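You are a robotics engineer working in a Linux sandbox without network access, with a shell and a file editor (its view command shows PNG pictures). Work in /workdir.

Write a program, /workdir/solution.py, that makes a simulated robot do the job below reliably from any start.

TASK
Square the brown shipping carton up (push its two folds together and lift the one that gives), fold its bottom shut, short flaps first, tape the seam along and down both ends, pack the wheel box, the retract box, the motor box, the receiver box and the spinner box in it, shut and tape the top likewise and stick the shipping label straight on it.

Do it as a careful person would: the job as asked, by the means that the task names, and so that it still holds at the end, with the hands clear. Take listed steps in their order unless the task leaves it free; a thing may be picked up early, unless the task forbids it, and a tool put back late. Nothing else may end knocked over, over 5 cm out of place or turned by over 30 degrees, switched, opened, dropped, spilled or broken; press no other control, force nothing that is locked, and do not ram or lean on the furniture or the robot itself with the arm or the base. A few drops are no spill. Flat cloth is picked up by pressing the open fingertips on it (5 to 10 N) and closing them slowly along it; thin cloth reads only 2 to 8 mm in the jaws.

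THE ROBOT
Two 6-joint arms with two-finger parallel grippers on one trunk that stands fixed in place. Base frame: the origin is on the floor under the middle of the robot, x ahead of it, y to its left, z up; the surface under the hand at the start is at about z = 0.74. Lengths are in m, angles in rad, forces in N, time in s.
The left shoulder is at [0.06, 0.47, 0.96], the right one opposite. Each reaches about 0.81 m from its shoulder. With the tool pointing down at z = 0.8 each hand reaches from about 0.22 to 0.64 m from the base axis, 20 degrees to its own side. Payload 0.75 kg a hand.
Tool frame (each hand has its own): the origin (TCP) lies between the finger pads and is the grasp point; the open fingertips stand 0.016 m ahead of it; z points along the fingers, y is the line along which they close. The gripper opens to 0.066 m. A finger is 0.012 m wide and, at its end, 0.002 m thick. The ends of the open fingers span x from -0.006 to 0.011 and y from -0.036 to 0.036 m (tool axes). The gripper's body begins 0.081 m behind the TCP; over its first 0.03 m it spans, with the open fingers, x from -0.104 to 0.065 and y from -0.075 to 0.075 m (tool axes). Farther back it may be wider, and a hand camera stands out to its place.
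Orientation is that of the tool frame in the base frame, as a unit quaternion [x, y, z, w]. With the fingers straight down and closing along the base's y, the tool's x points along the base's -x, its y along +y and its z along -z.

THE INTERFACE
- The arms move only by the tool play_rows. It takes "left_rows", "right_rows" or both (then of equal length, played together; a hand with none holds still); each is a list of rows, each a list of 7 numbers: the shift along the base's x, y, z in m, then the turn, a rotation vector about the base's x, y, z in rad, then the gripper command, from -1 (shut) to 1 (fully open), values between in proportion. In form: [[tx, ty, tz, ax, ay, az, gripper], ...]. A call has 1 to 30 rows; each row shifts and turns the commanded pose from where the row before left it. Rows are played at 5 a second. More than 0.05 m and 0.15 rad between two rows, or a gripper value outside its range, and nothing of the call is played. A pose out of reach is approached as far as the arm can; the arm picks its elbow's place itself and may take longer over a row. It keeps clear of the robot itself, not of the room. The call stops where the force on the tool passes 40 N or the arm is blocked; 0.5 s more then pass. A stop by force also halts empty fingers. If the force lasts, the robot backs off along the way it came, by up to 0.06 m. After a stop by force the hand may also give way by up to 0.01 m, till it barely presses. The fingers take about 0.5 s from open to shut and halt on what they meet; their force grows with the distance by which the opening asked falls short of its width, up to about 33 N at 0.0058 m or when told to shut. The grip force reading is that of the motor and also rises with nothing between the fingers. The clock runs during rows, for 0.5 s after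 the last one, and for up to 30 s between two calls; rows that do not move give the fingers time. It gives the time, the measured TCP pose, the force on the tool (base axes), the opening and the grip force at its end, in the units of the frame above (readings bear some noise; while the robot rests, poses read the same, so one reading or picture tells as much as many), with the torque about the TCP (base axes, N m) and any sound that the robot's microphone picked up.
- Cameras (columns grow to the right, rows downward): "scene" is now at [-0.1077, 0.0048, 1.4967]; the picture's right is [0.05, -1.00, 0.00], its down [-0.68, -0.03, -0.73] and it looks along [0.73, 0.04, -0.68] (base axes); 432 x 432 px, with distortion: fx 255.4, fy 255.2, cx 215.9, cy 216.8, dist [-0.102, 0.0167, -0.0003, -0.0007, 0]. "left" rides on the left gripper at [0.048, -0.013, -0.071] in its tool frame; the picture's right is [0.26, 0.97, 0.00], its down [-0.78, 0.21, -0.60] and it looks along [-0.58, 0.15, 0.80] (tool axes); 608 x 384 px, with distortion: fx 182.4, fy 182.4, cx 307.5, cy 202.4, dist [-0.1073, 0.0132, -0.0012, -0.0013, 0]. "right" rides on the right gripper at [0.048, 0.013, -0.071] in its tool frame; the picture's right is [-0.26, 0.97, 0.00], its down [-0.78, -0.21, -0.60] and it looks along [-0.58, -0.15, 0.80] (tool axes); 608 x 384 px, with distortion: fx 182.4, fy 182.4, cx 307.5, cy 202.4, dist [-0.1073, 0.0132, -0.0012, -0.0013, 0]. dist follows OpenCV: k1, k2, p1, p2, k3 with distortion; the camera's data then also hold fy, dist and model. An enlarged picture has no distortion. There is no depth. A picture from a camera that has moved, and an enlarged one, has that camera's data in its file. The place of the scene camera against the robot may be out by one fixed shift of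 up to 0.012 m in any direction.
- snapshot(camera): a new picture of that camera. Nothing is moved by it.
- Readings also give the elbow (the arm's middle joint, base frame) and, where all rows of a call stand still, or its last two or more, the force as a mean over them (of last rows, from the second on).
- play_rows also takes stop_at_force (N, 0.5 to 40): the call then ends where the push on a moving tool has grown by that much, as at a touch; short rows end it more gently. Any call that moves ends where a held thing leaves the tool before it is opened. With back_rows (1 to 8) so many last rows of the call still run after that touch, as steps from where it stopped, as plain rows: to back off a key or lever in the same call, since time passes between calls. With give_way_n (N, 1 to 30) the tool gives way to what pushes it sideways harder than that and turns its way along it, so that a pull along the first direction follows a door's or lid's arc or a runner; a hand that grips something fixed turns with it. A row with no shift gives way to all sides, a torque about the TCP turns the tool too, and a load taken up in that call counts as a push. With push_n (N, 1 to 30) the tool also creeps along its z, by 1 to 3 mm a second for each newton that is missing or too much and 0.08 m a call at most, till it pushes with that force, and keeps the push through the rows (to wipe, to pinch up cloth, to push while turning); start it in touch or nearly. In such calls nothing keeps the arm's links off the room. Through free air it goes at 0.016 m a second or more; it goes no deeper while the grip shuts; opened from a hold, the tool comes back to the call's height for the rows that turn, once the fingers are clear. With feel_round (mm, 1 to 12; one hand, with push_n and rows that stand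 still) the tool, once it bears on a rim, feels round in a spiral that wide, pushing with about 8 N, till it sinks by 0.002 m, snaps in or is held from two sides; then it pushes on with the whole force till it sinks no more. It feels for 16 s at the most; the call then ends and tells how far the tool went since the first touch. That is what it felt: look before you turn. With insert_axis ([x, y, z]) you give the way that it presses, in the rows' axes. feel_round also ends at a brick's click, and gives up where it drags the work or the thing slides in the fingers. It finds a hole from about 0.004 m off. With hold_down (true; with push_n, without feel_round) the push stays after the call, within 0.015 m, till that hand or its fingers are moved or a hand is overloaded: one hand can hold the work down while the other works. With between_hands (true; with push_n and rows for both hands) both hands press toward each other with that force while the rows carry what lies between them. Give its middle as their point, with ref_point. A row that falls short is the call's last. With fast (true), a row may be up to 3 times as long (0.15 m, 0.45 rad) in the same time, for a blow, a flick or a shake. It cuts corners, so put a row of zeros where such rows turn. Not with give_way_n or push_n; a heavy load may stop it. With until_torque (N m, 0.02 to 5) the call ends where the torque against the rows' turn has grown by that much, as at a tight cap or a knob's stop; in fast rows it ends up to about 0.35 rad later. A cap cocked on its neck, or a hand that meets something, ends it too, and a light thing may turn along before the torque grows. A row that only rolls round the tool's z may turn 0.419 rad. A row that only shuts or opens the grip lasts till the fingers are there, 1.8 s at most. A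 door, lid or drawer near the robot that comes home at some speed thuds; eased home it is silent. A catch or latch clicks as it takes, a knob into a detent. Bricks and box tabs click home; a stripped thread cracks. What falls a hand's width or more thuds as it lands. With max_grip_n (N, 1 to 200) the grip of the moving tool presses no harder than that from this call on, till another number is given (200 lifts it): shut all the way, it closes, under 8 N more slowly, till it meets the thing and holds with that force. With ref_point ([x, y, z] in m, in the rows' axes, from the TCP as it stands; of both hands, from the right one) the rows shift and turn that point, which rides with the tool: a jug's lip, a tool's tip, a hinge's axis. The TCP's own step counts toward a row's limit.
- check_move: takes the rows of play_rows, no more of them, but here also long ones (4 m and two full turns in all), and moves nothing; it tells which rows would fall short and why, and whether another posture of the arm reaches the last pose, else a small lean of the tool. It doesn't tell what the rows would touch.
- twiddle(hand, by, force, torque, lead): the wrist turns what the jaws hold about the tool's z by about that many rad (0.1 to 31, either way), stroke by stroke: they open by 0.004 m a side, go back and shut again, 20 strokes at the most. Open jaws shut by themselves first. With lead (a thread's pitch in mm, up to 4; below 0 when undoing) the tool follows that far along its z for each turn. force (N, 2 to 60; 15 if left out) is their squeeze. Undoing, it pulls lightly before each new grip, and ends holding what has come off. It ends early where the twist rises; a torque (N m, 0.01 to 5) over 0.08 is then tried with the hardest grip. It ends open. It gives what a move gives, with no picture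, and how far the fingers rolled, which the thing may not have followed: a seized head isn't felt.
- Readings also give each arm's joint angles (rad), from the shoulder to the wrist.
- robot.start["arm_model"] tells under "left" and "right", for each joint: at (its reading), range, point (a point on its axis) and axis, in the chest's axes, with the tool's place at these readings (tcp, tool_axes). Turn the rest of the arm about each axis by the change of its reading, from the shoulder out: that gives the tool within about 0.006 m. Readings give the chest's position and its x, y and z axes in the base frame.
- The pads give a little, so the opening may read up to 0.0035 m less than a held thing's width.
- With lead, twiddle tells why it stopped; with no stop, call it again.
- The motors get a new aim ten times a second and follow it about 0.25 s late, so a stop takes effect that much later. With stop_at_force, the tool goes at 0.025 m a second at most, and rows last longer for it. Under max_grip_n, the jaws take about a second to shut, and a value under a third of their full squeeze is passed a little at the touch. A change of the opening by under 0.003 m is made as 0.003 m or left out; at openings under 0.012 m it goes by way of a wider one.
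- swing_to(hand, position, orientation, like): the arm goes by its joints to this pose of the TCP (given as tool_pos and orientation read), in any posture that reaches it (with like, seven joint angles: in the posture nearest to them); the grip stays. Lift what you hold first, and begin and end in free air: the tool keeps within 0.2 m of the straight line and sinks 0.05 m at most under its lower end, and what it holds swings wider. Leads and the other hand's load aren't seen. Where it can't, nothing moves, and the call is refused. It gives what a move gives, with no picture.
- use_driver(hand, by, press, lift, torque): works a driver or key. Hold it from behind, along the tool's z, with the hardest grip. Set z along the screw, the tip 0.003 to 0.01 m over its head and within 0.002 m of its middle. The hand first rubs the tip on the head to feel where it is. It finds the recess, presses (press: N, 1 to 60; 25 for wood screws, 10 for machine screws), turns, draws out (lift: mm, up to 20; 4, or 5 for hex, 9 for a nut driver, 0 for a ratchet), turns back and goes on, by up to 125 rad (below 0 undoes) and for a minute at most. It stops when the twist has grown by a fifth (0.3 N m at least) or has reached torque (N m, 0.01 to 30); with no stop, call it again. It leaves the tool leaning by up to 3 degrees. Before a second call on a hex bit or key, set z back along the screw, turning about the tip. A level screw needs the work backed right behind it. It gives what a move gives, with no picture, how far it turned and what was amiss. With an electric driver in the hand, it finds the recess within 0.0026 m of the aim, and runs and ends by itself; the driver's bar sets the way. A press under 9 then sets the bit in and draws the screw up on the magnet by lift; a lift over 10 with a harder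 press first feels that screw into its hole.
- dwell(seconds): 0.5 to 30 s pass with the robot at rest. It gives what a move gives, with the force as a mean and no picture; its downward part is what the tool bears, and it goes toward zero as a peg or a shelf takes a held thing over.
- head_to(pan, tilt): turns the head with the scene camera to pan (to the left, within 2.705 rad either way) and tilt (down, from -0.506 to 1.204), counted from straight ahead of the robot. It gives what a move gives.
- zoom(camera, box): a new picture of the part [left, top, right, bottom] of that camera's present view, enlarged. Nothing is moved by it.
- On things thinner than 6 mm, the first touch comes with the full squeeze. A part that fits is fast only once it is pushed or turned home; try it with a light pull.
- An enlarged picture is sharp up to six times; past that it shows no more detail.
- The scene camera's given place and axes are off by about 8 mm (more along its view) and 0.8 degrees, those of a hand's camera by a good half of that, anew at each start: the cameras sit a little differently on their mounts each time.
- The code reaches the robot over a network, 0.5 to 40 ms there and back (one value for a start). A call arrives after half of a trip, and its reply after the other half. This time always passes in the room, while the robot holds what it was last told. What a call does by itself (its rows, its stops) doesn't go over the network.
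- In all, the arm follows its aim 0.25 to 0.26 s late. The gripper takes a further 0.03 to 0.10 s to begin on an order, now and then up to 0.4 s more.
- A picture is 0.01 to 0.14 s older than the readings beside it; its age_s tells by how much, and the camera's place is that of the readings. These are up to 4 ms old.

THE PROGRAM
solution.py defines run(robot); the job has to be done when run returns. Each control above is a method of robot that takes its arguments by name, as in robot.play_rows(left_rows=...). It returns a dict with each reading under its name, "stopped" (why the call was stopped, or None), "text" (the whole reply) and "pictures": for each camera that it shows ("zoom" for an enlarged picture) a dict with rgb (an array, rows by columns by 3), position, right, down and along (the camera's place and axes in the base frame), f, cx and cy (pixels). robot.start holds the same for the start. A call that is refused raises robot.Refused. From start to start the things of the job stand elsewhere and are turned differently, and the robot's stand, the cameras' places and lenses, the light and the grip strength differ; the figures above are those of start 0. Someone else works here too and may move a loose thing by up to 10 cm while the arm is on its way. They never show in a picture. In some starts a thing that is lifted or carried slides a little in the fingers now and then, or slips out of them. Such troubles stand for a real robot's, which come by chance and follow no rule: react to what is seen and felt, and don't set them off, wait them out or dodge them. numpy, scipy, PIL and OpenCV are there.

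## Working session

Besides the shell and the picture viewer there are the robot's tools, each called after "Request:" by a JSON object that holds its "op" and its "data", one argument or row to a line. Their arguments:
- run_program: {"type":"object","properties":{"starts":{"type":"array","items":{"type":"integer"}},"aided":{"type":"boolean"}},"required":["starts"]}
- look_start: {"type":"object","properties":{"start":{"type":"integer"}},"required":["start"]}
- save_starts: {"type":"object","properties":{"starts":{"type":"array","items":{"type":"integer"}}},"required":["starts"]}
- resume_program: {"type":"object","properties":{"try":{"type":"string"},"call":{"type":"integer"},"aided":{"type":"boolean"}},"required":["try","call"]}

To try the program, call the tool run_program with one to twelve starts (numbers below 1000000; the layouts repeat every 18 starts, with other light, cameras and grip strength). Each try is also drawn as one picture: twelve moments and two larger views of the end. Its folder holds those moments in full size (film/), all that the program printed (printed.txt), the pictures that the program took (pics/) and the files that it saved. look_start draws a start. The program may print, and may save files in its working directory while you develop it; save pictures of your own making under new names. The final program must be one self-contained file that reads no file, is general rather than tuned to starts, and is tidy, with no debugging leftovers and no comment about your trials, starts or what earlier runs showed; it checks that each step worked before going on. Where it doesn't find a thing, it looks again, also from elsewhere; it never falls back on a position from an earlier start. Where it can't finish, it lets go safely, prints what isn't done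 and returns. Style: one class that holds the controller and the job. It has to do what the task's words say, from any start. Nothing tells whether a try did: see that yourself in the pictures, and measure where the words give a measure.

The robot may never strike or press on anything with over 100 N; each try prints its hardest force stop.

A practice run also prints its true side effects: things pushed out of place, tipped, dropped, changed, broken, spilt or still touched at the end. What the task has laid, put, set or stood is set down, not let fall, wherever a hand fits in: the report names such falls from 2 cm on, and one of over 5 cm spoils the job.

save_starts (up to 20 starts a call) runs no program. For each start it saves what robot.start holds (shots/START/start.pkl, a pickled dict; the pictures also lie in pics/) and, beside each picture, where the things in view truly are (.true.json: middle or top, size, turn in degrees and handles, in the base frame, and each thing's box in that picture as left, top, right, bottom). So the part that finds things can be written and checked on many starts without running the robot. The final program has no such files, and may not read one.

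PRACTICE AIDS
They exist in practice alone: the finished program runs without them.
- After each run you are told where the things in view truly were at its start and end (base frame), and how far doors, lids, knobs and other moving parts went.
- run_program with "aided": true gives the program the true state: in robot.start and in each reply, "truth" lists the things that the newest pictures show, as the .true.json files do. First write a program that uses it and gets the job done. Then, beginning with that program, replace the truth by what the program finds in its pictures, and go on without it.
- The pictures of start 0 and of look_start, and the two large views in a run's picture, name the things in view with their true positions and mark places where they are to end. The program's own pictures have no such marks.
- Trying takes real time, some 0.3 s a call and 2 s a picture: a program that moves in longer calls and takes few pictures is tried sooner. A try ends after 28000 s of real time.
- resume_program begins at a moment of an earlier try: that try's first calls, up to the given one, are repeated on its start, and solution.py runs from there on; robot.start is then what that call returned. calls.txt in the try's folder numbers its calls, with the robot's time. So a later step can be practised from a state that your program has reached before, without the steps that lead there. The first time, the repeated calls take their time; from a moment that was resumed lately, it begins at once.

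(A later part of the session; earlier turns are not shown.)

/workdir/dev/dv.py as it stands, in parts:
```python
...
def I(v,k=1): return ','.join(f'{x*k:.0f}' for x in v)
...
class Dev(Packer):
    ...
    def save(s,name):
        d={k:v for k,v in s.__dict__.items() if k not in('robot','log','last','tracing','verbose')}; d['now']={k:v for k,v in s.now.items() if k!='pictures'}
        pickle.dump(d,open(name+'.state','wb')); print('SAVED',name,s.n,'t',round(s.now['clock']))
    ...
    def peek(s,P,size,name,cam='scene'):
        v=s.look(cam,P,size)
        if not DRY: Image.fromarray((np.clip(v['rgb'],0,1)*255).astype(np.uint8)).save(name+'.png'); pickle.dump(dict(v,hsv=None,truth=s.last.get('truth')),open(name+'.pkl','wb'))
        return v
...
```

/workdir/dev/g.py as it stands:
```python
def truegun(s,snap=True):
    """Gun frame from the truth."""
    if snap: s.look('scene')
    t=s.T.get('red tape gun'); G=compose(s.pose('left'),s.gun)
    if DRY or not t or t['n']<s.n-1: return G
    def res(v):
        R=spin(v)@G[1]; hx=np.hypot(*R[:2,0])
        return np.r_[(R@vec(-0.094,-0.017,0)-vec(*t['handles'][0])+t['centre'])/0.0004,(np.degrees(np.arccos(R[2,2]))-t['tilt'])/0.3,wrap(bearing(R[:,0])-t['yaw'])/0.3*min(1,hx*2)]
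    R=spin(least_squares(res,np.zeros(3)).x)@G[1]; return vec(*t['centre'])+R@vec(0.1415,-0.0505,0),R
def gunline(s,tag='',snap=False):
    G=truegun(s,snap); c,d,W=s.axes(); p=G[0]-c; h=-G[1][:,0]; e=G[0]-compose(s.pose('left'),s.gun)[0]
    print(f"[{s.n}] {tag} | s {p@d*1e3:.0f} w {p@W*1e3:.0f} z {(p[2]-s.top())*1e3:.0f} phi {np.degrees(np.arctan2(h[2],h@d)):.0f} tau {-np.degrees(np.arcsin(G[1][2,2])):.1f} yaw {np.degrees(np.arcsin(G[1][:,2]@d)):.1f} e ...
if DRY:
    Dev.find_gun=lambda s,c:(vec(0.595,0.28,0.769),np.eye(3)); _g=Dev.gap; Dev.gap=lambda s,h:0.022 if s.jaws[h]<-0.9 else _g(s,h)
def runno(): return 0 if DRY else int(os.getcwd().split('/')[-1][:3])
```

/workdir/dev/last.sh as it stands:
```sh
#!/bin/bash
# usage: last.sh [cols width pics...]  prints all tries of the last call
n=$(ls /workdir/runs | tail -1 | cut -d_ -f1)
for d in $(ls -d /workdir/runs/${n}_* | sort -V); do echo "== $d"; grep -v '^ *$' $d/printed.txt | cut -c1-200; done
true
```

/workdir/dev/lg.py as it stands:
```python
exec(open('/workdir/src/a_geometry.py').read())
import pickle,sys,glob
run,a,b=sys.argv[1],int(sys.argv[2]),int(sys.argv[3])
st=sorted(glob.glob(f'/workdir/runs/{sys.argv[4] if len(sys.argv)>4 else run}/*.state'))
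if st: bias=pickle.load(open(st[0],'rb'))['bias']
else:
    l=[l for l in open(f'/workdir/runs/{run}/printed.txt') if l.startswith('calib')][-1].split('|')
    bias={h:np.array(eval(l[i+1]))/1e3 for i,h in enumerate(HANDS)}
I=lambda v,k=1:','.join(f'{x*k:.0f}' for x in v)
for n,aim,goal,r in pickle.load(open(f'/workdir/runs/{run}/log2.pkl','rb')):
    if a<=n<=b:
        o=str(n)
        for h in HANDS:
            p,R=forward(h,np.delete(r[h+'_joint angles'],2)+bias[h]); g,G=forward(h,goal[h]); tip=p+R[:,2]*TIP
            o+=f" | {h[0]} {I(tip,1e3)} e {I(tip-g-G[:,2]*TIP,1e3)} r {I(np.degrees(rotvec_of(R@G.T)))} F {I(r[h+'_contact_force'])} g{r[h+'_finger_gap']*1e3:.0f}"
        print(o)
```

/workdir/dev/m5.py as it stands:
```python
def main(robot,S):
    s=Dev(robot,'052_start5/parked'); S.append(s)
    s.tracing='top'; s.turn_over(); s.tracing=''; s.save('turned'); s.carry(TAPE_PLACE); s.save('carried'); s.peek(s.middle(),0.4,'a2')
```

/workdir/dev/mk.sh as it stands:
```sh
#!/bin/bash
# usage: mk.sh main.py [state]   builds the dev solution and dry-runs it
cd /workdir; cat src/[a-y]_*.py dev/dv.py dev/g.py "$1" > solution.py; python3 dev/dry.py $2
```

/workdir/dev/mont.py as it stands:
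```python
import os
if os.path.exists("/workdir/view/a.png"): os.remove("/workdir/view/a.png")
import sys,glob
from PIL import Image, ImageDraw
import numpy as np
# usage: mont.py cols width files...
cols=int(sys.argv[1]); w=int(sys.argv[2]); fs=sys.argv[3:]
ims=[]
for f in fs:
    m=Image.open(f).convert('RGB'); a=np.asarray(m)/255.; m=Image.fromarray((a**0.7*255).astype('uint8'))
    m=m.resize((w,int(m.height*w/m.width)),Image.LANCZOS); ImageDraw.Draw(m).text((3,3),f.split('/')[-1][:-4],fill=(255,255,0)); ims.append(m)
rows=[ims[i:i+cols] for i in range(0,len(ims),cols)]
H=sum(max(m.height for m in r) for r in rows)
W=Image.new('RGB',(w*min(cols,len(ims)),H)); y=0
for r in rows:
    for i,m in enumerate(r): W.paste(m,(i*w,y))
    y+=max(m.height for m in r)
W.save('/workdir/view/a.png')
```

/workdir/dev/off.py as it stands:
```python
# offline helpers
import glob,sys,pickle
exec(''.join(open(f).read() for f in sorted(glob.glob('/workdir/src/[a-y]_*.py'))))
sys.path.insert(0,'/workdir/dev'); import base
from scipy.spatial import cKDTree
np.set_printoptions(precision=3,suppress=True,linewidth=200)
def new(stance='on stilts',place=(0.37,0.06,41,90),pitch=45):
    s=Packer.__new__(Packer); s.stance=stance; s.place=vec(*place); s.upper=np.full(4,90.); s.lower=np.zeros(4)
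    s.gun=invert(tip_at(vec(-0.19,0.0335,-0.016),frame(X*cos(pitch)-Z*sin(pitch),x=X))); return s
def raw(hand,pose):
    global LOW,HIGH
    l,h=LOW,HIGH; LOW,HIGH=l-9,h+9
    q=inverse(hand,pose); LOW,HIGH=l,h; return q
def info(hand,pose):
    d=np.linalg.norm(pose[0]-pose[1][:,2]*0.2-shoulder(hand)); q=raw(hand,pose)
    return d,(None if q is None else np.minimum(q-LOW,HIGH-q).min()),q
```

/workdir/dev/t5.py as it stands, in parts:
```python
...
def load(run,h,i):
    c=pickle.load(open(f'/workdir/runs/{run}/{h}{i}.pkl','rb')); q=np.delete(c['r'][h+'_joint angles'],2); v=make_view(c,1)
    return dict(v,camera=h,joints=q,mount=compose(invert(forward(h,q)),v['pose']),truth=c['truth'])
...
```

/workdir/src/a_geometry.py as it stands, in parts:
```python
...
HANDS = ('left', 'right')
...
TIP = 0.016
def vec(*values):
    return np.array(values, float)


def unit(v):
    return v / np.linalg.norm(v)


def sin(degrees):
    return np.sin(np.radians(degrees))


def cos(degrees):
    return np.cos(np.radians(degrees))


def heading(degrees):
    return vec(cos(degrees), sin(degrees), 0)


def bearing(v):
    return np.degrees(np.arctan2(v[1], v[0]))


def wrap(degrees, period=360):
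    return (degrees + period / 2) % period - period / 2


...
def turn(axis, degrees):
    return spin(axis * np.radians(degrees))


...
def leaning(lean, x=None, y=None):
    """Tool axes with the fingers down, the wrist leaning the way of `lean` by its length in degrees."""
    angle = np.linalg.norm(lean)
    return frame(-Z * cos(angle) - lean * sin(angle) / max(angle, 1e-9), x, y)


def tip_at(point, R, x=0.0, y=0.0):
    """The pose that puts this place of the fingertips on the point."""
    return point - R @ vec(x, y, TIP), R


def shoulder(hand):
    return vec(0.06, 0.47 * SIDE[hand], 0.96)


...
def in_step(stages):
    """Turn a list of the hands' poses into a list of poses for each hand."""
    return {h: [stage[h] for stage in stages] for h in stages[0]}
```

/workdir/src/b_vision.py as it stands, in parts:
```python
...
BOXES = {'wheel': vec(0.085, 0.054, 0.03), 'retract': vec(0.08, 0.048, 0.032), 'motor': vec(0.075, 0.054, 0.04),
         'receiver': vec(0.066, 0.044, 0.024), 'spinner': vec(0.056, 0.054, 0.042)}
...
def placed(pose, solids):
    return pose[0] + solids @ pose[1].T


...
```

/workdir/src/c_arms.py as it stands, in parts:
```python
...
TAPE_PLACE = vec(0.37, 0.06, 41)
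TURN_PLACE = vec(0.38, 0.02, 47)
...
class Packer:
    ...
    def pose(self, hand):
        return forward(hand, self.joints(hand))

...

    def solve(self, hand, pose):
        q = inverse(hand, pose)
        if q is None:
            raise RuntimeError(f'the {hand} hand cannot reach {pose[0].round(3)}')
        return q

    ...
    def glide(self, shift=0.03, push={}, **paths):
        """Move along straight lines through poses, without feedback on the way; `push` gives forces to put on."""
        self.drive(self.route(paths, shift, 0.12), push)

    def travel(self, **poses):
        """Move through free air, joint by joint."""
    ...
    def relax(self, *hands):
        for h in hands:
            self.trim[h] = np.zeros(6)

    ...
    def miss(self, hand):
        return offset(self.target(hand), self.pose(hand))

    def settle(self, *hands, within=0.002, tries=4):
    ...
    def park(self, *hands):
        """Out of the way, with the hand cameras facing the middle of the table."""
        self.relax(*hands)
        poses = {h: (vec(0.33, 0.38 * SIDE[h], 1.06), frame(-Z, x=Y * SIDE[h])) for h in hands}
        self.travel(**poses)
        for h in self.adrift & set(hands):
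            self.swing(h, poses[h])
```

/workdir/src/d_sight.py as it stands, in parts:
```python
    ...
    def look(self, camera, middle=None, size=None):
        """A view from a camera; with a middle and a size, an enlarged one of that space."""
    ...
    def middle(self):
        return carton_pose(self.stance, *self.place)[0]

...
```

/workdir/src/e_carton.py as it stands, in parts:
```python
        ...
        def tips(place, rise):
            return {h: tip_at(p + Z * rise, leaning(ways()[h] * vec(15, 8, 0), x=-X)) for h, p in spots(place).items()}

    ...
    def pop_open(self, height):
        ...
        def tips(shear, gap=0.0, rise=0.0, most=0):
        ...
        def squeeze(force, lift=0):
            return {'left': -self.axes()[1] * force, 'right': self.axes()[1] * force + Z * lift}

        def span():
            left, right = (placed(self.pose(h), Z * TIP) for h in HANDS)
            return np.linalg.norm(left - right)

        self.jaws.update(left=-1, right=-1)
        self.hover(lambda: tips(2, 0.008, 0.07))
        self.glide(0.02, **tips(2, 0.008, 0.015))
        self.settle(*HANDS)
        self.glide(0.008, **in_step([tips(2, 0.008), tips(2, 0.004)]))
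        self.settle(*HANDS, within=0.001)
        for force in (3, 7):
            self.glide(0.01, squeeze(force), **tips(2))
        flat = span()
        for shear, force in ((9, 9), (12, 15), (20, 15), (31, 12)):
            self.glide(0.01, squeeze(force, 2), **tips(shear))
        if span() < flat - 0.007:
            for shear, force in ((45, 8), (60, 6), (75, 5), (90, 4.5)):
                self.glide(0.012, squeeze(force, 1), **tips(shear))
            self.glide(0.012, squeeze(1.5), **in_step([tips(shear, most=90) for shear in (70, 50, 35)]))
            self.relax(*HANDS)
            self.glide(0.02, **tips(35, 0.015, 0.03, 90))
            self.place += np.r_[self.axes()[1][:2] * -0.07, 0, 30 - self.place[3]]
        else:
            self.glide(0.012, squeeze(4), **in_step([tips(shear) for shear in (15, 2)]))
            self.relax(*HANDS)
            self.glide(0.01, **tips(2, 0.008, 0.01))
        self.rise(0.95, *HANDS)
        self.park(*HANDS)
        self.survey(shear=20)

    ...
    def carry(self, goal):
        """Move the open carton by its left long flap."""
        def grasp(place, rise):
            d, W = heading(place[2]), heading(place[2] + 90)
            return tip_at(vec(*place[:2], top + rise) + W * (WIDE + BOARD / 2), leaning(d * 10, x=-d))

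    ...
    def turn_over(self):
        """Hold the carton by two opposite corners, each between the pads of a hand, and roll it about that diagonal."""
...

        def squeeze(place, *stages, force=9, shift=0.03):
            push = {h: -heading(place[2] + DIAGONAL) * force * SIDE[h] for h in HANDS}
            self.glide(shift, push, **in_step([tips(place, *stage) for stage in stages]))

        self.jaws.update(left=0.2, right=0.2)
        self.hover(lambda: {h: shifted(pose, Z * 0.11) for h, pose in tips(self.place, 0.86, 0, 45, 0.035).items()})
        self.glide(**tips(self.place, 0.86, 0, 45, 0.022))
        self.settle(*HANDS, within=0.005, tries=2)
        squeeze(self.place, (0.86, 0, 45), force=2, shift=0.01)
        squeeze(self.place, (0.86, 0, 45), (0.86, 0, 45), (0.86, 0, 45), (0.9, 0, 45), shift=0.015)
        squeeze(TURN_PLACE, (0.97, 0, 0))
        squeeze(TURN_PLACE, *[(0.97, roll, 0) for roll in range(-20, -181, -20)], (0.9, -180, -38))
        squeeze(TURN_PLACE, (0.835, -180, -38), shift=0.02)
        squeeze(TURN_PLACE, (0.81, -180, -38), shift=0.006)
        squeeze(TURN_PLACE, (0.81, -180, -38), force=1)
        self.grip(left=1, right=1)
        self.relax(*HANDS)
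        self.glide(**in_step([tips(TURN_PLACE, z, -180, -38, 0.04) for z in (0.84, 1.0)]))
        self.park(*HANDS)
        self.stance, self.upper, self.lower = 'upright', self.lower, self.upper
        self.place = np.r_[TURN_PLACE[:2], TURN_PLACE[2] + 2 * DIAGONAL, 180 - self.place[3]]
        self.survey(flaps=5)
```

```bash
cd /workdir; cat > dev/q1.py <<'E'
exec(open('/workdir/dev/off.py').read())
for place,top in (((0.38,0.02,125),0.93),((0.38,0.02,118),0.93),((0.38,0.04,105),0.93),((0.39,0.02,90),1.012),((0.38,0.04,80),0.93),((0.37,0.06,41),0.93)):
  d,W=heading(place[2]),heading(place[2]+90)
  for sg in (-1,1):
    o=f'{place} x={sg}d'
    for lean in (10,20,30):
        dd,m,q=info('left',tip_at(vec(*place[:2],top+0.03)+W*0.087,leaning(d*lean,x=sg*d))); o+=f' | {dd:.2f} '+('none' if q is None else ','.join(f'{v:.1f}' for v in q[2:]))
    print(o)
E
python3 dev/q1.py
```

```text
(0.38, 0.02, 125) x=-1d | 0.56 1.0,-0.0,1.4,-3.0 | 0.53 1.2,-0.1,1.1,-3.0 | 0.49 1.5,-0.1,0.8,-2.9
(0.38, 0.02, 125) x=1d | 0.56 1.0,-0.0,1.4,0.2 | 0.53 1.2,-0.1,1.1,0.2 | 0.49 1.5,-0.1,0.8,0.2
(0.38, 0.02, 118) x=-1d | 0.55 1.0,-0.0,1.4,-3.1 | 0.52 1.3,-0.0,1.1,-3.1 | 0.48 1.5,-0.0,0.8,-3.1
(0.38, 0.02, 118) x=1d | 0.55 1.0,-0.0,1.4,0.0 | 0.52 1.3,-0.0,1.1,0.0 | 0.48 1.5,-0.0,0.8,0.0
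(0.38, 0.04, 105) x=-1d | 0.52 1.3,0.0,1.3,2.9 | 0.48 1.5,0.1,1.0,2.8 | 0.45 1.7,0.2,0.8,2.8
(0.38, 0.04, 105) x=1d | 0.52 1.3,0.0,1.3,-0.2 | 0.48 1.5,0.1,1.0,-0.3 | 0.45 1.7,0.2,0.8,-0.4
(0.39, 0.02, 90) x=-1d | 0.56 1.0,0.1,1.6,2.6 | 0.53 1.2,0.2,1.3,2.6 | 0.50 1.4,0.3,1.1,2.4
(0.39, 0.02, 90) x=1d | 0.56 1.0,0.1,1.6,-0.5 | 0.53 1.2,0.2,1.3,-0.6 | 0.50 1.4,0.3,1.1,-0.7
(0.38, 0.04, 80) x=-1d | 0.50 1.4,0.1,1.3,2.4 | 0.47 1.6,0.3,1.1,2.2 | 0.44 1.7,0.5,0.9,2.1
(0.38, 0.04, 80) x=1d | 0.50 1.4,0.1,1.3,-0.8 | 0.47 1.6,0.3,1.1,-0.9 | 0.44 1.7,0.5,0.9,-1.1
(0.37, 0.06, 41) x=-1d | 0.48 1.5,0.2,1.4,1.5 | 0.47 1.5,0.4,1.4,1.4 | 0.47 1.6,0.5,1.4,1.3
(0.37, 0.06, 41) x=1d | 0.48 1.5,0.2,1.4,-1.6 | 0.47 1.5,0.4,1.4,-1.7 | 0.47 1.6,0.5,1.4,-1.9
```

```bash
cd /workdir; sed -i 's/leaning(d \* 10, x=-d))/leaning(d * 12, x=d))/' src/e_carton.py; dev/mk.sh dev/m5.py 052_start5/parked 2>&1 | grep -i 'dry\|error' | head -20
```

```text
dry ok 311
```

Request:
{"op": "resume_program", "data": {
  "try": "052_start5",
  "call": 260,
  "aided": true
}}

```text
start 5: the program ran to its end; ended at 307 s after 13 calls; force stops 0; side effects: none; picture: runs/056_start5/film.png
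truly, at the start (base frame, m): wheel box middle [0.549, -0.226, 0.755], turned 5.0 degrees; brown shipping carton inside top [0.39, 0.105, 0.828], turned -90.0 degrees; retract box middle [0.455, -0.412, 0.756], turned -5.0 degrees; motor box middle [0.296, -0.28, 0.76], turned 18.0 degrees; receiver box middle [0.636, -0.187, 0.752], turned 76.0 degrees; spinner box middle [0.356, -0.363, 0.761], turned -173.0 degrees; shipping label middle [0.52, 0.465, 0.815], turned -90.0 degrees; brown shipping carton left wall middle [0.435, 0.14, 0.749], turned to 2.0 degrees (shut 90.0, open 0.0); brown shipping carton left bottom flap middle [0.345, 0.14, 0.749], turned to 0.0 degrees (shut 90.0, open 0.0); brown shipping carton front bottom flap middle [0.341, 0.105, 0.742], turned to 0.0 degrees (shut 90.0, open 0.0); brown shipping carton left top flap middle [0.525, 0.14, 0.749], turned to 0.0 degrees (shut 90.0, open 0.0); red tape gun middle [0.454, 0.33, 0.769], turned 0.0 degrees; brown shipping carton back bottom flap middle [0.341, -0.065, 0.752], turned to 0.0 degrees (shut 90.0, open 0.0); brown shipping carton back wall middle [0.435, -0.065, 0.752], turned to 178.0 degrees (shut 90.0, open 0.0); brown shipping carton back top flap middle [0.529, -0.065, 0.752], turned to 0.0 degrees (shut 90.0, open 0.0); label feeder middle [0.546, 0.465, 0.777], turned -90.0 degrees
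truly, at the end (base frame, m): brown shipping carton middle [0.33, 0.082, 0.937], turned -134.0 degrees; wheel box middle [0.547, -0.229, 0.755], turned 6.0 degrees; brown shipping carton inside top [0.393, 0.022, 0.982], turned -134.0 degrees; retract box middle [0.455, -0.412, 0.756], turned -5.0 degrees; motor box middle [0.296, -0.28, 0.76], turned 18.0 degrees; receiver box middle [0.636, -0.187, 0.752], turned 76.0 degrees; spinner box middle [0.356, -0.363, 0.761], turned -173.0 degrees; shipping label middle [0.52, 0.465, 0.815], turned -90.0 degrees; brown shipping carton right wall middle [0.307, -0.068, 0.938], turned to 88.1 degrees (shut 90.0, open 0.0); brown shipping carton left wall middle [0.476, 0.108, 0.936], turned to 88.1 degrees (shut 90.0, open 0.0); brown shipping carton right bottom flap middle [0.338, -0.037, 0.985], turned to 89.7 degrees (shut 90.0, open 0.0); brown shipping carton left bottom flap middle [0.445, 0.078, 0.983], turned to 90.4 degrees (shut 90.0, open 0.0); brown shipping carton back wall middle [0.452, -0.042, 0.938], turned to 91.9 degrees (shut 90.0, open 0.0); brown shipping carton front bottom flap middle [0.362, 0.053, 0.99], turned to 87.0 degrees (shut 90.0, open 0.0); brown shipping carton back bottom flap middle [0.421, -0.012, 0.99], turned to 86.9 degrees (shut 90.0, open 0.0); brown shipping carton right top flap middle [0.306, -0.068, 0.848], turned to 0.6 degrees (shut 90.0, open 0.0)
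truly, parts that move: brown shipping carton left wall turns from 90 (shut) to 0 (open) degrees: 2 at the start, 2 to 88.1 on the way, 88.1 at the end; brown shipping carton left bottom flap turns from 90 (shut) to 0 (open) degrees: 0 at the start, 0 to 91.3 on the way, 90.4 at the end; brown shipping carton front bottom flap turns from 90 (shut) to 0 (open) degrees: 0 at the start, 0 to 87 on the way, 87 at the end; brown shipping carton left top flap turns from 90 (shut) to 0 (open) degrees: 0 at the start, -1.1 to 0 on the way, -1.1 at the end; brown shipping carton back bottom flap turns from 90 (shut) to 0 (open) degrees: 0 at the start, 0 to 87 on the way, 86.9 at the end; brown shipping carton back wall turns from 90 (shut) to 0 (open) degrees: 178 at the start, 91.9 to 178 on the way, 91.9 at the end; brown shipping carton back top flap turns from 90 (shut) to 0 (open) degrees: 0 at the start, 0 to 0 on the way, 0 at the end; brown shipping carton front top flap turns from 90 (shut) to 0 (open) degrees: 0.6 at the start, 0.6 to 0.6 on the way, 0.6 at the end
```

```bash
cd /workdir; dev/last.sh | cut -c1-150; d=$(ls -d runs/* | tail -1); python3 dev/mont.py 4 300 $d/film/*.png
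```

```text
== /workdir/runs/056_start5
[261]  | l p 422,229,976 e -2,-2,-3 r 2,1,1 g 40 | r p 337,-126,975 e -1,0,-4 r -2,1,-0 g 40
   : lw=88 true 379,48,876 yaw 39
   [263] f1 see1 q0.93 380,52,39,89 u 91,90,90,90: kbf=87 fbf=87 lbf=91 lw=88 rbf=90 true 379,48,876 yaw 39
[264]  | l p 420,216,872 e -2,-2,3 r 1,1,1 g 40 | r p 336,-116,867 e -2,-2,-2 r -2,0,-0 g 40
   : lw=88 true 379,48,876 yaw 39
[266]  | r p 338,-112,869 e 1,1,-0 r 0,-0,-0 T -5,5,2,69,5,-75 g 40
   : lw=88 true 379,48,876 yaw 39
[268]  | l p 423,198,870 e 3,2,1 r 2,1,2 g 40 | r p 338,-91,866 e -2,0,-3 r -1,-1,0 T -5,5,2,69,5,-75 g 40
   : lw=88 true 385,50,876 yaw 38
[270]  | l p 422,199,909 e 2,3,0 r 2,1,1 g 40 | r p 333,-87,903 e -7,5,-6 r -0,-1,2 T -5,5,2,69,5,-75 g 41
   : lw=88 true 382,52,914 yaw 36
  <272 play_rows> stopped in row 7 (right hand): the held thing left the tool; the commanded pose is now the measured one
[272]  | l p 405,173,969 e 6,2,2 r 1,1,2 g 39 | r p 364,-125,967 e 3,6,-0 r 0,-2,-2 T -5,5,2,69,5,-75 g 39
   : lw=88 true 390,20,942 yaw 46
 stage in stages]))
    ~~~~~~~~~~^^^^^^^^^^^^^^^^^^^^^^^^^^^^^^^^^^^^^^^^^^^^^^^^^^^^^^^^^^^^^^^^^^^
  File "solution.py", line 450, in glide
    self.drive(self.route(paths, shift, 0.12), push)
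    ~~~~~~~~~~^^^^^^^^^^^^^^^^^^^^^^^^^^^^^^^^^^^^^^
  File "solution.py", line 433, in drive
    raise RuntimeError(f'a move was cut short ({reply["stopped"]})')
RuntimeError: a move was cut short (stopped in row 7 (right hand): the held thing left the tool; the commanded pose is now the measured one)
```

```bash
cd /workdir; python3 - <<'E'
p='src/e_carton.py'; s=open(p).read()
s=s.replace('''        self.settle(*HANDS, within=0.005, tries=2)
        squeeze(self.place, (0.86, 0, 45), force=2''','''        squeeze(self.place, (0.86, 0, 45), force=2''')
s=s.replace('''        squeeze(TURN_PLACE, (0.97, 0, 0))
        squeeze(TURN_PLACE, *[(0.97, roll, 0) for roll in range(-20, -181, -20)], (0.9, -180, -38))
''','''        squeeze(TURN_PLACE, (0.97, 0, 45))
        for lean in (35, 25, 15, 5, 0):
            squeeze(TURN_PLACE, (0.97, 0, lean))
        for roll in range(-20, -181, -40):
            squeeze(TURN_PLACE, (0.97, roll, 0))
        for lean in (-12, -25, -38):
            squeeze(TURN_PLACE, (0.9, -180, lean))
''').replace("def squeeze(place, *stages, force=9","def squeeze(place, *stages, force=13")
open(p,'w').write(s)
E
dev/mk.sh dev/m5.py 052_start5/parked 2>&1 | grep -i 'dry\|error' | head -20; python3 dev/lg.py 056_start5 264 272 052_start5
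```

```text
dry ok 329
264 | l 419,205,860 e -2,-2,2 r 1,1,1 F 0,1,3 g40 | r 337,-105,855 e -2,-3,-3 r -2,0,-0 F 1,-1,3 g40
266 | l 419,204,860 e -2,-2,2 r 1,0,1 F -1,1,3 g40 | r 340,-101,858 e 1,1,-0 r 0,-0,-0 F 1,1,4 g40
268 | l 422,187,859 e 3,2,1 r 2,1,2 F -2,7,2 g40 | r 340,-80,855 e -2,-0,-3 r -1,-1,0 F -6,-10,3 g40
270 | l 421,188,898 e 2,3,-0 r 2,1,1 F 8,11,-4 g40 | r 334,-75,892 e -7,5,-6 r -0,-1,2 F -4,-9,-5 g41
272 | l 406,157,969 e 6,2,2 r 1,1,2 F 1,0,1 g39 | r 364,-109,967 e 4,6,-0 r 0,-2,-2 F -0,-2,-4 g39
```

Request:
{"op": "resume_program", "data": {
  "try": "052_start5",
  "call": 260,
  "aided": true
}}

```text
start 5: the program ran to its end; ended at 326 s after 43 calls; force stops 0; side effects: spares carton is still touched; spares carton left is still touched; picture: runs/057_start5/film.png
truly, at the start (base frame, m): wheel box middle [0.549, -0.226, 0.755], turned 5.0 degrees; brown shipping carton inside top [0.39, 0.105, 0.828], turned -90.0 degrees; retract box middle [0.455, -0.412, 0.756], turned -5.0 degrees; motor box middle [0.296, -0.28, 0.76], turned 18.0 degrees; receiver box middle [0.636, -0.187, 0.752], turned 76.0 degrees; spinner box middle [0.356, -0.363, 0.761], turned -173.0 degrees; shipping label middle [0.52, 0.465, 0.815], turned -90.0 degrees; brown shipping carton left wall middle [0.435, 0.14, 0.749], turned to 2.0 degrees (shut 90.0, open 0.0); brown shipping carton left bottom flap middle [0.345, 0.14, 0.749], turned to 0.0 degrees (shut 90.0, open 0.0); brown shipping carton front bottom flap middle [0.341, 0.105, 0.742], turned to 0.0 degrees (shut 90.0, open 0.0); brown shipping carton left top flap middle [0.525, 0.14, 0.749], turned to 0.0 degrees (shut 90.0, open 0.0); red tape gun middle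 [0.454, 0.33, 0.769], turned 0.0 degrees; brown shipping carton back bottom flap middle [0.341, -0.065, 0.752], turned to 0.0 degrees (shut 90.0, open 0.0); brown shipping carton back wall middle [0.435, -0.065, 0.752], turned to 178.0 degrees (shut 90.0, open 0.0); brown shipping carton back top flap middle [0.529, -0.065, 0.752], turned to 0.0 degrees (shut 90.0, open 0.0); label feeder middle [0.546, 0.465, 0.777], turned -90.0 degrees
truly, at the end (base frame, m): brown shipping carton middle [0.459, 0.061, 0.799], turned -61.0 degrees; wheel box middle [0.547, -0.229, 0.755], turned 6.0 degrees; retract box middle [0.455, -0.412, 0.756], turned -5.0 degrees; motor box middle [0.296, -0.28, 0.76], turned 18.0 degrees; receiver box middle [0.636, -0.187, 0.752], turned 76.0 degrees; spinner box middle [0.356, -0.363, 0.761], turned -173.0 degrees; shipping label middle [0.52, 0.465, 0.815], turned -90.0 degrees; brown shipping carton left wall middle [0.324, 0.124, 0.797], turned to 89.6 degrees (shut 90.0, open 0.0); brown shipping carton right wall middle [0.443, -0.089, 0.797], turned to 89.6 degrees (shut 90.0, open 0.0); brown shipping carton left top flap middle [0.322, 0.123, 0.887], turned to -1.1 degrees (shut 90.0, open 0.0); brown shipping carton right top flap middle [0.442, -0.089, 0.887], turned to 0.6 degrees (shut 90.0, open 0.0); brown shipping carton left bottom flap middle [0.346, 0.087, 0.75], turned to 89.6 degrees (shut 90.0, open 0.0); brown shipping carton right bottom flap middle [0.423, -0.051, 0.75], turned to 89.6 degrees (shut 90.0, open 0.0); brown shipping carton back wall middle [0.308, -0.025, 0.795], turned to 90.4 degrees (shut 90.0, open 0.0); brown shipping carton back top flap middle [0.307, -0.026, 0.889], turned to 0.8 degrees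 (shut 90.0, open 0.0); brown shipping carton front top flap middle [0.457, 0.059, 0.893], turned to 0.5 degrees (shut 90.0, open 0.0)
truly, parts that move: brown shipping carton left wall turns from 90 (shut) to 0 (open) degrees: 2 at the start, 2 to 89.6 on the way, 89.6 at the end; brown shipping carton left bottom flap turns from 90 (shut) to 0 (open) degrees: 0 at the start, 0 to 91.3 on the way, 89.6 at the end; brown shipping carton front bottom flap turns from 90 (shut) to 0 (open) degrees: 0 at the start, 0 to 87 on the way, 87 at the end; brown shipping carton left top flap turns from 90 (shut) to 0 (open) degrees: 0 at the start, -1.1 to 0 on the way, -1.1 at the end; brown shipping carton back bottom flap turns from 90 (shut) to 0 (open) degrees: 0 at the start, 0 to 87 on the way, 87 at the end; brown shipping carton back wall turns from 90 (shut) to 0 (open) degrees: 178 at the start, 90.4 to 178 on the way, 90.4 at the end; brown shipping carton back top flap turns from 90 (shut) to 0 (open) degrees: 0 at the start, 0 to 0.8 on the way, 0.8 at the end; brown shipping carton front top flap turns from 90 (shut) to 0 (open) degrees: 0.6 at the start, 0.5 to 0.6 on the way, 0.5 at the end
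```

```bash
cd /workdir; dev/last.sh | cut -c1-150
```

```text
== /workdir/runs/057_start5
[261]  | l p 422,229,977 e -2,-2,-3 r 2,1,1 g 40 | r p 336,-125,975 e -1,1,-4 r -2,0,-0 g 40
   : lw=88 true 379,48,876 yaw 39
   [263] f1 see1 q0.94 380,52,39,89 u 91,90,90,90: kbf=87 fbf=87 lbf=91 lw=88 rbf=90 true 379,48,876 yaw 39
[264]  | l p 420,217,871 e -2,-1,2 r 1,1,1 g 40 | r p 335,-116,866 e -3,-3,-3 r -2,0,-0 g 40
   : lw=88 true 379,48,876 yaw 39
[266]  | l p 419,197,870 e -1,1,1 r 1,1,1 g 40 | r p 337,-94,864 e -4,-2,-5 r -2,0,0 g 40
   : lw=88 true 382,48,876 yaw 38
[268]  | l p 420,195,911 e 0,-1,1 r 1,2,2 g 41 | r p 328,-88,900 e -13,4,-9 r -2,1,2 g 42
   : lw=88 true 378,49,914 yaw 35
[270]  | l p 405,170,978 e 5,2,-2 r 2,2,2 g 42 | r p 349,-120,972 e -12,8,-7 r -2,1,1 g 42
   : lw=88 true 381,22,984 yaw 43
[272]  | l p 399,168,977 e -0,-1,-0 r 2,2,1 g 41 | r p 348,-123,970 e -12,6,-7 r -2,-0,2 g 42
   : lw=88 true 378,19,985 yaw 43
[274]  | l p 400,168,976 e 0,-3,2 r 1,2,1 g 41 | r p 348,-124,967 e -12,6,-7 r -2,0,2 g 42
   : lw=88 true 378,18,988 yaw 43
[276]  | l p 401,167,974 e 1,-4,3 r 1,1,1 g 42 | r p 347,-123,966 e -13,7,-6 r -2,0,2 g 42
   : lw=88 true 378,19,989 yaw 43
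[278]  | l p 400,166,971 e 1,-5,3 r 1,2,1 g 42 | r p 346,-122,964 e -14,9,-4 r -2,0,2 g 42
   : lw=88 true 378,19,990 yaw 43
[280]  | l p 401,166,970 e 1,-5,3 r 1,2,1 g 42 | r p 347,-121,963 e -13,10,-4 r -2,0,2 g 42
   : lw=89 true 378,19,990 yaw 43
[282]  | l p 401,165,971 e 1,-5,4 r 1,2,1 g 42 | r p 351,-121,962 e -10,9,-5 r -2,1,1 g 41
   : lw=89 true 374,20,988 yaw 45
[284]  | l p 401,163,972 e -1,-7,4 r -0,2,1 g 42 | r p 354,-125,960 e -9,6,-8 r -1,1,1 g 41
   : lw=89 true 365,19,980 yaw 59
[286]  | l p 398,160,974 e -4,-10,3 r -1,1,-0 g 41 | r p 362,-130,962 e -2,0,-9 r -1,1,-0 g 40
   : lw=89 true 364,16,968 yaw 89
[288]  | l p 394,158,972 e -7,-12,-1 r -0,1,-2 g 41 | r p 366,-134,968 e 4,-3,-4 r 0,1,-1 g 40
   : lw=89 true 371,11,957 yaw 113
[290]  | l p 393,159,969 e -6,-11,-4 r 0,2,-2 g 41 | r p 364,-131,972 e 3,-1,-1 r 0,1,-0 g 40
   : lw=89 true 383,11,953 yaw 120
[292]  | l p 391,161,908 e -8,-8,2 r -0,2,-2 g 41 | r p 362,-131,906 e 1,-1,-0 r 1,1,0 g 40
   : lw=89 true 381,13,886 yaw 120
[294]  | l p 390,161,910 e -8,-6,1 r -0,2,-2 g 41 | r p 365,-129,910 e 3,-1,1 r 1,2,-0 g 41
   : lw=89 true 381,13,886 yaw 120
[296]  | l p 390,160,911 e -7,-5,-1 r 0,2,-2 g 41 | r p 364,-129,909 e 2,-3,-3 r 1,2,-0 g 41
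   : lw=89 true 380,13,882 yaw 120
[298]  | l p 389,162,846 e -9,-4,-1 r 0,2,-2 g 41 | r p 363,-128,848 e 1,-2,1 r 1,1,-0 g 41
   : lw=89 true 379,15,819 yaw 120
[300]  | l p 387,161,822 e -11,-4,0 r -0,2,-3 g 42 | r p 363,-126,827 e 1,-1,5 r 2,1,0 g 42
   : lw=90 true 378,16,797 yaw 120
  <302 play_rows> stopped in row 1 (left hand): the held thing left the tool; the commanded pose is now the measured one
[302]  | l p 395,167,822 e -3,1,-0 r 0,2,-1 g 39 | r p 361,-127,820 e -2,-2,-2 r -0,1,0 g 40
   : lw=90 true 384,18,797 yaw 120
r stage in stages]))
    ~~~~~~~~~~^^^^^^^^^^^^^^^^^^^^^^^^^^^^^^^^^^^^^^^^^^^^^^^^^^^^^^^^^^^^^^^^^^^
  File "solution.py", line 450, in glide
    self.drive(self.route(paths, shift, 0.12), push)
    ~~~~~~~~~~^^^^^^^^^^^^^^^^^^^^^^^^^^^^^^^^^^^^^^
  File "solution.py", line 433, in drive
    raise RuntimeError(f'a move was cut short ({reply["stopped"]})')
RuntimeError: a move was cut short (stopped in row 1 (left hand): the held thing left the tool; the commanded pose is now the measured one)
```

```bash
cd /workdir; python3 - <<'E'
p='src/e_carton.py'; s=open(p).read()
i=s.index("        squeeze(self.place, (0.86, 0, 45), force=2")
j=s.index("        self.park(*HANDS)\n        self.stance, self.upper")
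s=s[:i]+'''        squeeze(self.place, (0.86, 0, 45), force=2, shift=0.01)
        squeeze(self.place, (0.86, 0, 45), (0.86, 0, 45), (0.86, 0, 45), (0.9, 0, 45), shift=0.015)
        squeeze(TURN_PLACE, (0.97, 0, 45))
        if self.span() < 0.25:
            raise RuntimeError('the carton is not lifted')
        for roll, lean in ((0, 30), (0, 15), (0, 0), (-30, 0), (-60, 0), (-90, 0), (-120, 0), (-150, 0), (-180, 0)):
            squeeze(TURN_PLACE, (0.97, roll, lean))
        for z, lean in ((0.93, -12), (0.89, -25), (0.86, -38), (0.835, -38)):
            squeeze(TURN_PLACE, (z, -180, lean))
        squeeze(TURN_PLACE, (0.808, -180, -38), shift=0.006)
        self.jaws.update(left=1, right=1)
        self.relax(*HANDS)
        self.glide(**in_step([tips(TURN_PLACE, z, -180, -38, gap) for z, gap in ((0.815, 0), (0.815, 0), (0.84, 0.04), (1.0, 0.04))]))
'''+s[j:]
s=s.replace('''        def span():
            left, right = (placed(self.pose(h), Z * TIP) for h in HANDS)
            return np.linalg.norm(left - right)

''','').replace('= span()','= self.span()').replace('if span()','if self.span()')
open(p,'w').write(s)
p='src/c_arms.py'; s=open(p).read()
s=s.replace('''    def solve(self''','''    def span(self):
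        """The distance between the two hands' fingertips."""
        left, right = (placed(self.pose(h), Z * TIP) for h in HANDS)
        return np.linalg.norm(left - right)

    def solve(self''')
open(p,'w').write(s)
E
cat > dev/m5.py <<'E'
def main(robot,S):
    s=Dev(robot,'052_start5/parked'); S.append(s)
    s.turn_over(); s.save('turned'); s.carry(TAPE_PLACE); s.save('carried'); s.peek(s.middle(),0.4,'a2')
    s.peek(vec(0.45,-0.28,0.76),0.6,'a3'); s.peek(vec(0.45,-0.28,0.76),0.6,'a4','right')
E
dev/mk.sh dev/m5.py 052_start5/parked 2>&1 | grep -i 'dry\|error' | head -20
```

```text
DRY Traceback (most recent call last):
    raise RuntimeError('the carton is not lifted')
RuntimeError: the carton is not lifted
dry ok 266
```

Request:
{"op": "resume_program", "data": {
  "try": "052_start5",
  "call": 260,
  "aided": true
}}

```text
start 5: the program ran to its end; ended at 348 s after 44 calls; force stops 0; side effects: none; picture: runs/058_start5/film.png
truly, at the start (base frame, m): wheel box middle [0.549, -0.226, 0.755], turned 5.0 degrees; brown shipping carton inside top [0.39, 0.105, 0.828], turned -90.0 degrees; retract box middle [0.455, -0.412, 0.756], turned -5.0 degrees; motor box middle [0.296, -0.28, 0.76], turned 18.0 degrees; receiver box middle [0.636, -0.187, 0.752], turned 76.0 degrees; spinner box middle [0.356, -0.363, 0.761], turned -173.0 degrees; shipping label middle [0.52, 0.465, 0.815], turned -90.0 degrees; brown shipping carton left wall middle [0.435, 0.14, 0.749], turned to 2.0 degrees (shut 90.0, open 0.0); brown shipping carton left bottom flap middle [0.345, 0.14, 0.749], turned to 0.0 degrees (shut 90.0, open 0.0); brown shipping carton front bottom flap middle [0.341, 0.105, 0.742], turned to 0.0 degrees (shut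 90.0, open 0.0); brown shipping carton left top flap middle [0.525, 0.14, 0.749], turned to 0.0 degrees (shut 90.0, open 0.0); red tape gun middle [0.454, 0.33, 0.769], turned 0.0 degrees; brown shipping carton back bottom flap middle [0.341, -0.065, 0.752], turned to 0.0 degrees (shut 90.0, open 0.0); brown shipping carton back wall middle [0.435, -0.065, 0.752], turned to 178.0 degrees (shut 90.0, open 0.0); brown shipping carton back top flap middle [0.529, -0.065, 0.752], turned to 0.0 degrees (shut 90.0, open 0.0); label feeder middle [0.546, 0.465, 0.777], turned -90.0 degrees
truly, at the end (base frame, m): brown shipping carton middle [0.429, -0.005, 0.792], turned -140.0 degrees; wheel box middle [0.547, -0.229, 0.755], turned 6.0 degrees; brown shipping carton inside top [0.372, 0.063, 0.753], turned -140.0 degrees; retract box middle [0.455, -0.412, 0.756], turned -5.0 degrees; motor box middle [0.296, -0.28, 0.76], turned 18.0 degrees; receiver box middle [0.636, -0.187, 0.752], turned 76.0 degrees; spinner box middle [0.356, -0.363, 0.761], turned -173.0 degrees; shipping label middle [0.52, 0.465, 0.815], turned -90.0 degrees; brown shipping carton back top flap middle [0.319, 0.123, 0.896], turned to -0.4 degrees (shut 90.0, open 0.0); brown shipping carton left top flap middle [0.469, 0.136, 0.887], turned to -1.1 degrees (shut 90.0, open 0.0); red tape gun middle [0.459, 0.331, 0.769], turned 1.0 degrees; brown shipping carton back wall middle [0.316, 0.126, 0.802], turned to 90.4 degrees (shut 90.0, open 0.0); label feeder middle [0.546, 0.465, 0.777], turned -90.0 degrees; brown shipping carton left wall middle [0.466, 0.139, 0.797], turned to 89.6 degrees (shut 90.0, open 0.0); brown shipping carton right top flap middle [0.283, -0.022, 0.887], turned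 to 0.6 degrees (shut 90.0, open 0.0); brown shipping carton left bottom flap middle [0.431, 0.113, 0.75], turned to 89.6 degrees (shut 90.0, open 0.0)
truly, parts that move: brown shipping carton left wall turns from 90 (shut) to 0 (open) degrees: 2 at the start, 2 to 89.6 on the way, 89.6 at the end; brown shipping carton left bottom flap turns from 90 (shut) to 0 (open) degrees: 0 at the start, 0 to 91.3 on the way, 89.6 at the end; brown shipping carton front bottom flap turns from 90 (shut) to 0 (open) degrees: 0 at the start, 0 to 87 on the way, 86.9 at the end; brown shipping carton left top flap turns from 90 (shut) to 0 (open) degrees: 0 at the start, -1.1 to 0 on the way, -1.1 at the end; brown shipping carton back bottom flap turns from 90 (shut) to 0 (open) degrees: 0 at the start, 0 to 87 on the way, 86.8 at the end; brown shipping carton back wall turns from 90 (shut) to 0 (open) degrees: 178 at the start, 90.4 to 178 on the way, 90.4 at the end; brown shipping carton back top flap turns from 90 (shut) to 0 (open) degrees: 0 at the start, -2.9 to 0.5 on the way, -0.4 at the end; brown shipping carton front top flap turns from 90 (shut) to 0 (open) degrees: 0.6 at the start, 0.5 to 0.6 on the way, 0.5 at the end
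```

```bash
cd /workdir; dev/last.sh | cut -c1-150; d=$(ls -d runs/* | tail -1); python3 dev/mont.py 3 420 $d/a*.png; python3 - <<'E'
import json,glob
for k in range(18):
    t=json.load(open(glob.glob(f'/workdir/shots/{k}/pics/*scene*.true.json')[0]))
    t=t if isinstance(t,list) else t.get('things',t)
    print(k,' '.join(f"{x['name'][:3]}({x['centre'][0]*100:.0f},{x['centre'][1]*100:.0f},{x['yaw']%180:.0f})" for x in t if x['name'].endswith(' box')))
E
```

```text
== /workdir/runs/058_start5
   [262] f1 see1 q0.93 380,52,39,89 u 91,90,90,90: kbf=87 fbf=87 lbf=91 lw=88 rbf=90 true 379,48,876 yaw 39
   [285] f2 see3 q0.68 377,21,124,90 u -4,-1,4,0: kbf=87 fbf=87 lbf=90 lw=90 rbf=90 true 380,18,797 yaw 120
SAVED turned 285 t 329
   [287] f3 see1 q0.90 378,22,124,90 u -4,-1,4,0: kbf=87 fbf=87 lbf=90 lw=90 rbf=90 true 380,18,797 yaw 120
   [301] f4 see3 q0.63 369,65,40,90 u -4,-3,5,4: kbf=87 fbf=87 lbf=90 lw=90 rbf=90 in 372,63,753 yaw 40
SAVED carried 301 t 347
0 whe(57,-26,174) ret(67,-39,120) mot(35,-25,174) rec(41,-36,38) spi(51,-38,126)
1 whe(37,-40,67) ret(53,-25,24) mot(32,-30,160) rec(42,-27,126) spi(48,-39,152)
2 whe(67,-9,176) ret(33,-29,108) mot(41,-41,30) rec(57,-35,143) spi(45,-29,13)
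3 whe(44,-37,79) ret(56,-34,0) mot(45,-26,44) rec(65,-15,69) spi(66,-26,54)
4 whe(37,-39,11) ret(56,-35,84) mot(36,-27,164) rec(67,-25,104) spi(66,-13,31)
5 whe(55,-23,5) ret(46,-41,175) mot(30,-28,18) rec(64,-19,76) spi(36,-36,7)
6 whe(59,-24,51) ret(62,-39,65) mot(46,-24,89) rec(51,-36,18) spi(34,-33,68)
7 whe(61,-23,37) ret(49,-27,159) mot(35,-37,105) rec(39,-25,122) spi(46,-36,92)
8 whe(39,-33,15) ret(61,-30,174) mot(30,-27,83) rec(30,-39,87) spi(41,-42,113)
9 whe(63,-28,125) ret(67,-12,132) mot(30,-37,76) rec(49,-29,13) spi(39,-28,56)
10 whe(46,-24,28) ret(59,-28,11) mot(33,-24,173) rec(34,-40,161) spi(66,-9,146)
11 whe(59,-39,101) ret(52,-28,130) mot(34,-27,161) rec(70,-14,28) spi(68,-25,161)
12 whe(39,-46,153) ret(23,-36,2) mot(50,-33,99) rec(39,-30,116) spi(54,-42,66)
13 whe(69,-27,109) ret(38,-40,126) mot(32,-28,90) rec(57,-32,123) spi(44,-28,74)
14 whe(69,-33,105) ret(45,-23,6) mot(29,-25,60) rec(67,-12,24) spi(57,-25,3)
15 whe(60,-45,115) ret(66,-10,83) mot(49,-47,5) rec(47,-36,10) spi(64,-22,136)
16 whe(56,-39,62) ret(44,-32,149) mot(32,-30,38) rec(25,-42,96) spi(33,-39,13)
17 whe(50,-44,90) ret(64,-42,30) mot(29,-35,41) rec(66,-16,158) spi(68,-29,34)
```

View /workdir/view/a.png

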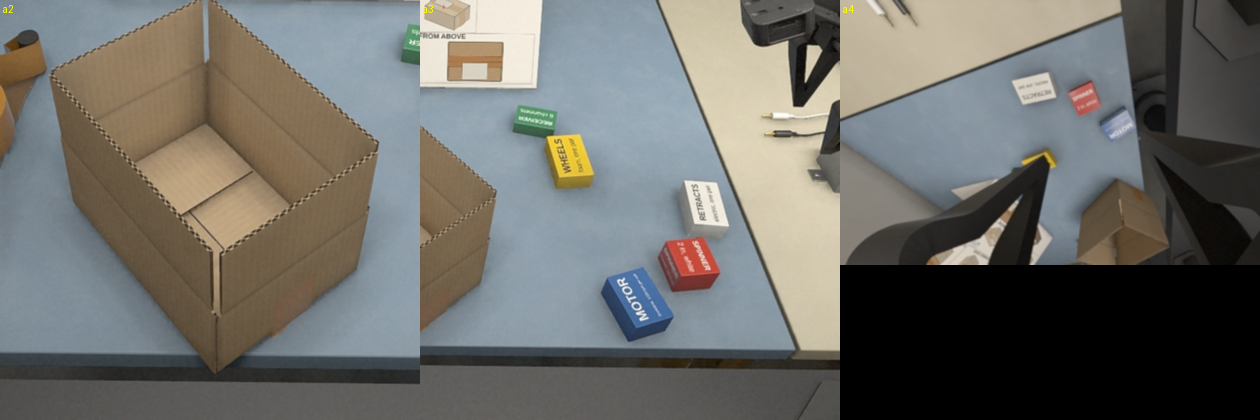

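```bash
cd /workdir; cat > dev/q2.py <<'E'
exec(open('/workdir/dev/off.py').read())
import json
def layout(k):
    t=json.load(open(glob.glob(f'/workdir/shots/{k}/pics/*scene*.true.json')[0]))
    t=t if isinstance(t,list) else t.get('things',t)
    return {x['name'].split()[0]:vec(*x['centre'][:2],x['yaw']) for x in t if x['name'].endswith(' box')}
if __name__=='__main__':
  for k in range(18):
    o=f'{k}'
    for n,b in layout(k).items():
        rad=vec(*b[:2],0)-shoulder('right')*vec(1,1,0); r=np.linalg.norm(rad)
        def best(p,off):
            ds=[]
            for y in ((0,180) if n!='spinner' else (0,90,180,270)):
                u=heading(b[2]+y); w=vec(*b[:2],0.74+BOXES[n][2]-0.008)+u*off+0.2*(u*sin(p)+Z*cos(p)); ds.append(np.linalg.norm(w-shoulder('right')))
            return min(ds)
        if best(22,0.008)>0.575: o+=f' | {n[:3]} r{r:.2f} a{abs(wrap(b[2]-bearing(rad),180 if n!="spinner" else 90)):.0f} d {best(22,0.008):.3f} {best(35,0.02):.3f} {best(48,0.025):.3f}'
    print(o)
E
python3 dev/q2.py
```

```text
0 | ret r0.62 a68 d 0.593 0.583 0.580
1
2 | whe r0.72 a36 d 0.655 0.617 0.592
3 | rec r0.67 a41 d 0.612 0.578 0.557
4 | rec r0.65 a84 d 0.645 0.649 0.657 | spi r0.69 a1 d 0.605 0.553 0.516
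5 | rec r0.64 a50 d 0.592 0.566 0.551
6
7
8
9 | whe r0.60 a73 d 0.579 0.574 0.576 | ret r0.70 a78 d 0.690 0.688 0.691
10 | spi r0.71 a24 d 0.635 0.590 0.558
11 | rec r0.72 a0 d 0.638 0.587 0.551 | spi r0.66 a38 d 0.596 0.560 0.536
12
13 | whe r0.66 a88 d 0.666 0.673 0.684
14 | whe r0.64 a87 d 0.644 0.651 0.661 | rec r0.70 a5 d 0.622 0.572 0.536
15 | ret r0.70 a51 d 0.652 0.626 0.610
16
17 | rec r0.68 a50 d 0.627 0.600 0.584
```

```bash
cd /workdir; cat > dev/m6.py <<'E'
def main(robot,S):
    s=Dev(robot,'058_start5/carried'); S.append(s)
    def where():
        s.look('scene'); t=s.T.get('wheel box',{'centre':[0.547,-0.229,0.755],'yaw':0,'tilt':0}); return vec(*t['centre']),t['yaw'],t['tilt']
    for lean,a,jaw in ((15,0,-1),(30,0,-1),(45,0,-1),(30,180,-1),(40,180,-1),(20,90,-1),(40,90,-1),(40,45,-1),(40,0,-0.3)):
        p,yaw,_=where(); u=unit((shoulder('right')-p)*vec(1,1,0)); s.jaws['right']=jaw
        if p[0]<0.5: u=-u
        w=unit((shoulder('right')-p)*vec(1,1,0))
        R=leaning(w*lean,x=turn(Z,a)@w); top=vec(*p[:2],0.77)
        tip=lambda q:tip_at(q,R,0.003+0.006*cos(a))
        s.travel(right=tip(top+Z*0.06)); s.glide(0.015,right=tip(top+Z*0.008)); s.settle('right')
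        s.glide(0.01,{'right':-Z*4},right=tip(top)); s.glide(0.005,{'right':-Z*4+u*2},right=tip(top+u*0.016)); m=s.miss('right'); at=placed(s.pose('right'),Z*TIP)
        s.relax('right'); s.glide(right=tip(top+u*0.016+Z*0.06)); q,y2,tl=where()
        print(lean,a,jaw,'hand',round((at-top)@u*1e3),'dz',round(m[2]*1e3),'box',round((q-p)@u*1e3),I(q,1e3),y2,tl)
E
dev/mk.sh dev/m6.py 058_start5/carried 2>&1 | grep -i 'dry\|error' | head -20
```

```text
DRY Traceback (most recent call last):
    raise RuntimeError(f'the {hand} hand cannot reach {pose[0].round(3)}')
RuntimeError: the right hand cannot reach [ 0.543 -0.231  0.848]
dry ok 324
```

```bash
cd /workdir; sed -i 's/(30,180,-1),(40,180,-1)/(30,160,-1),(40,160,-1)/' dev/m6.py; dev/mk.sh dev/m6.py 058_start5/carried 2>&1 | grep -i 'dry\|error' | head -20
```

```text
DRY Traceback (most recent call last):
    raise RuntimeError(f'the {hand} hand cannot reach {pose[0].round(3)}')
RuntimeError: the right hand cannot reach [ 0.543 -0.231  0.848]
dry ok 324
```

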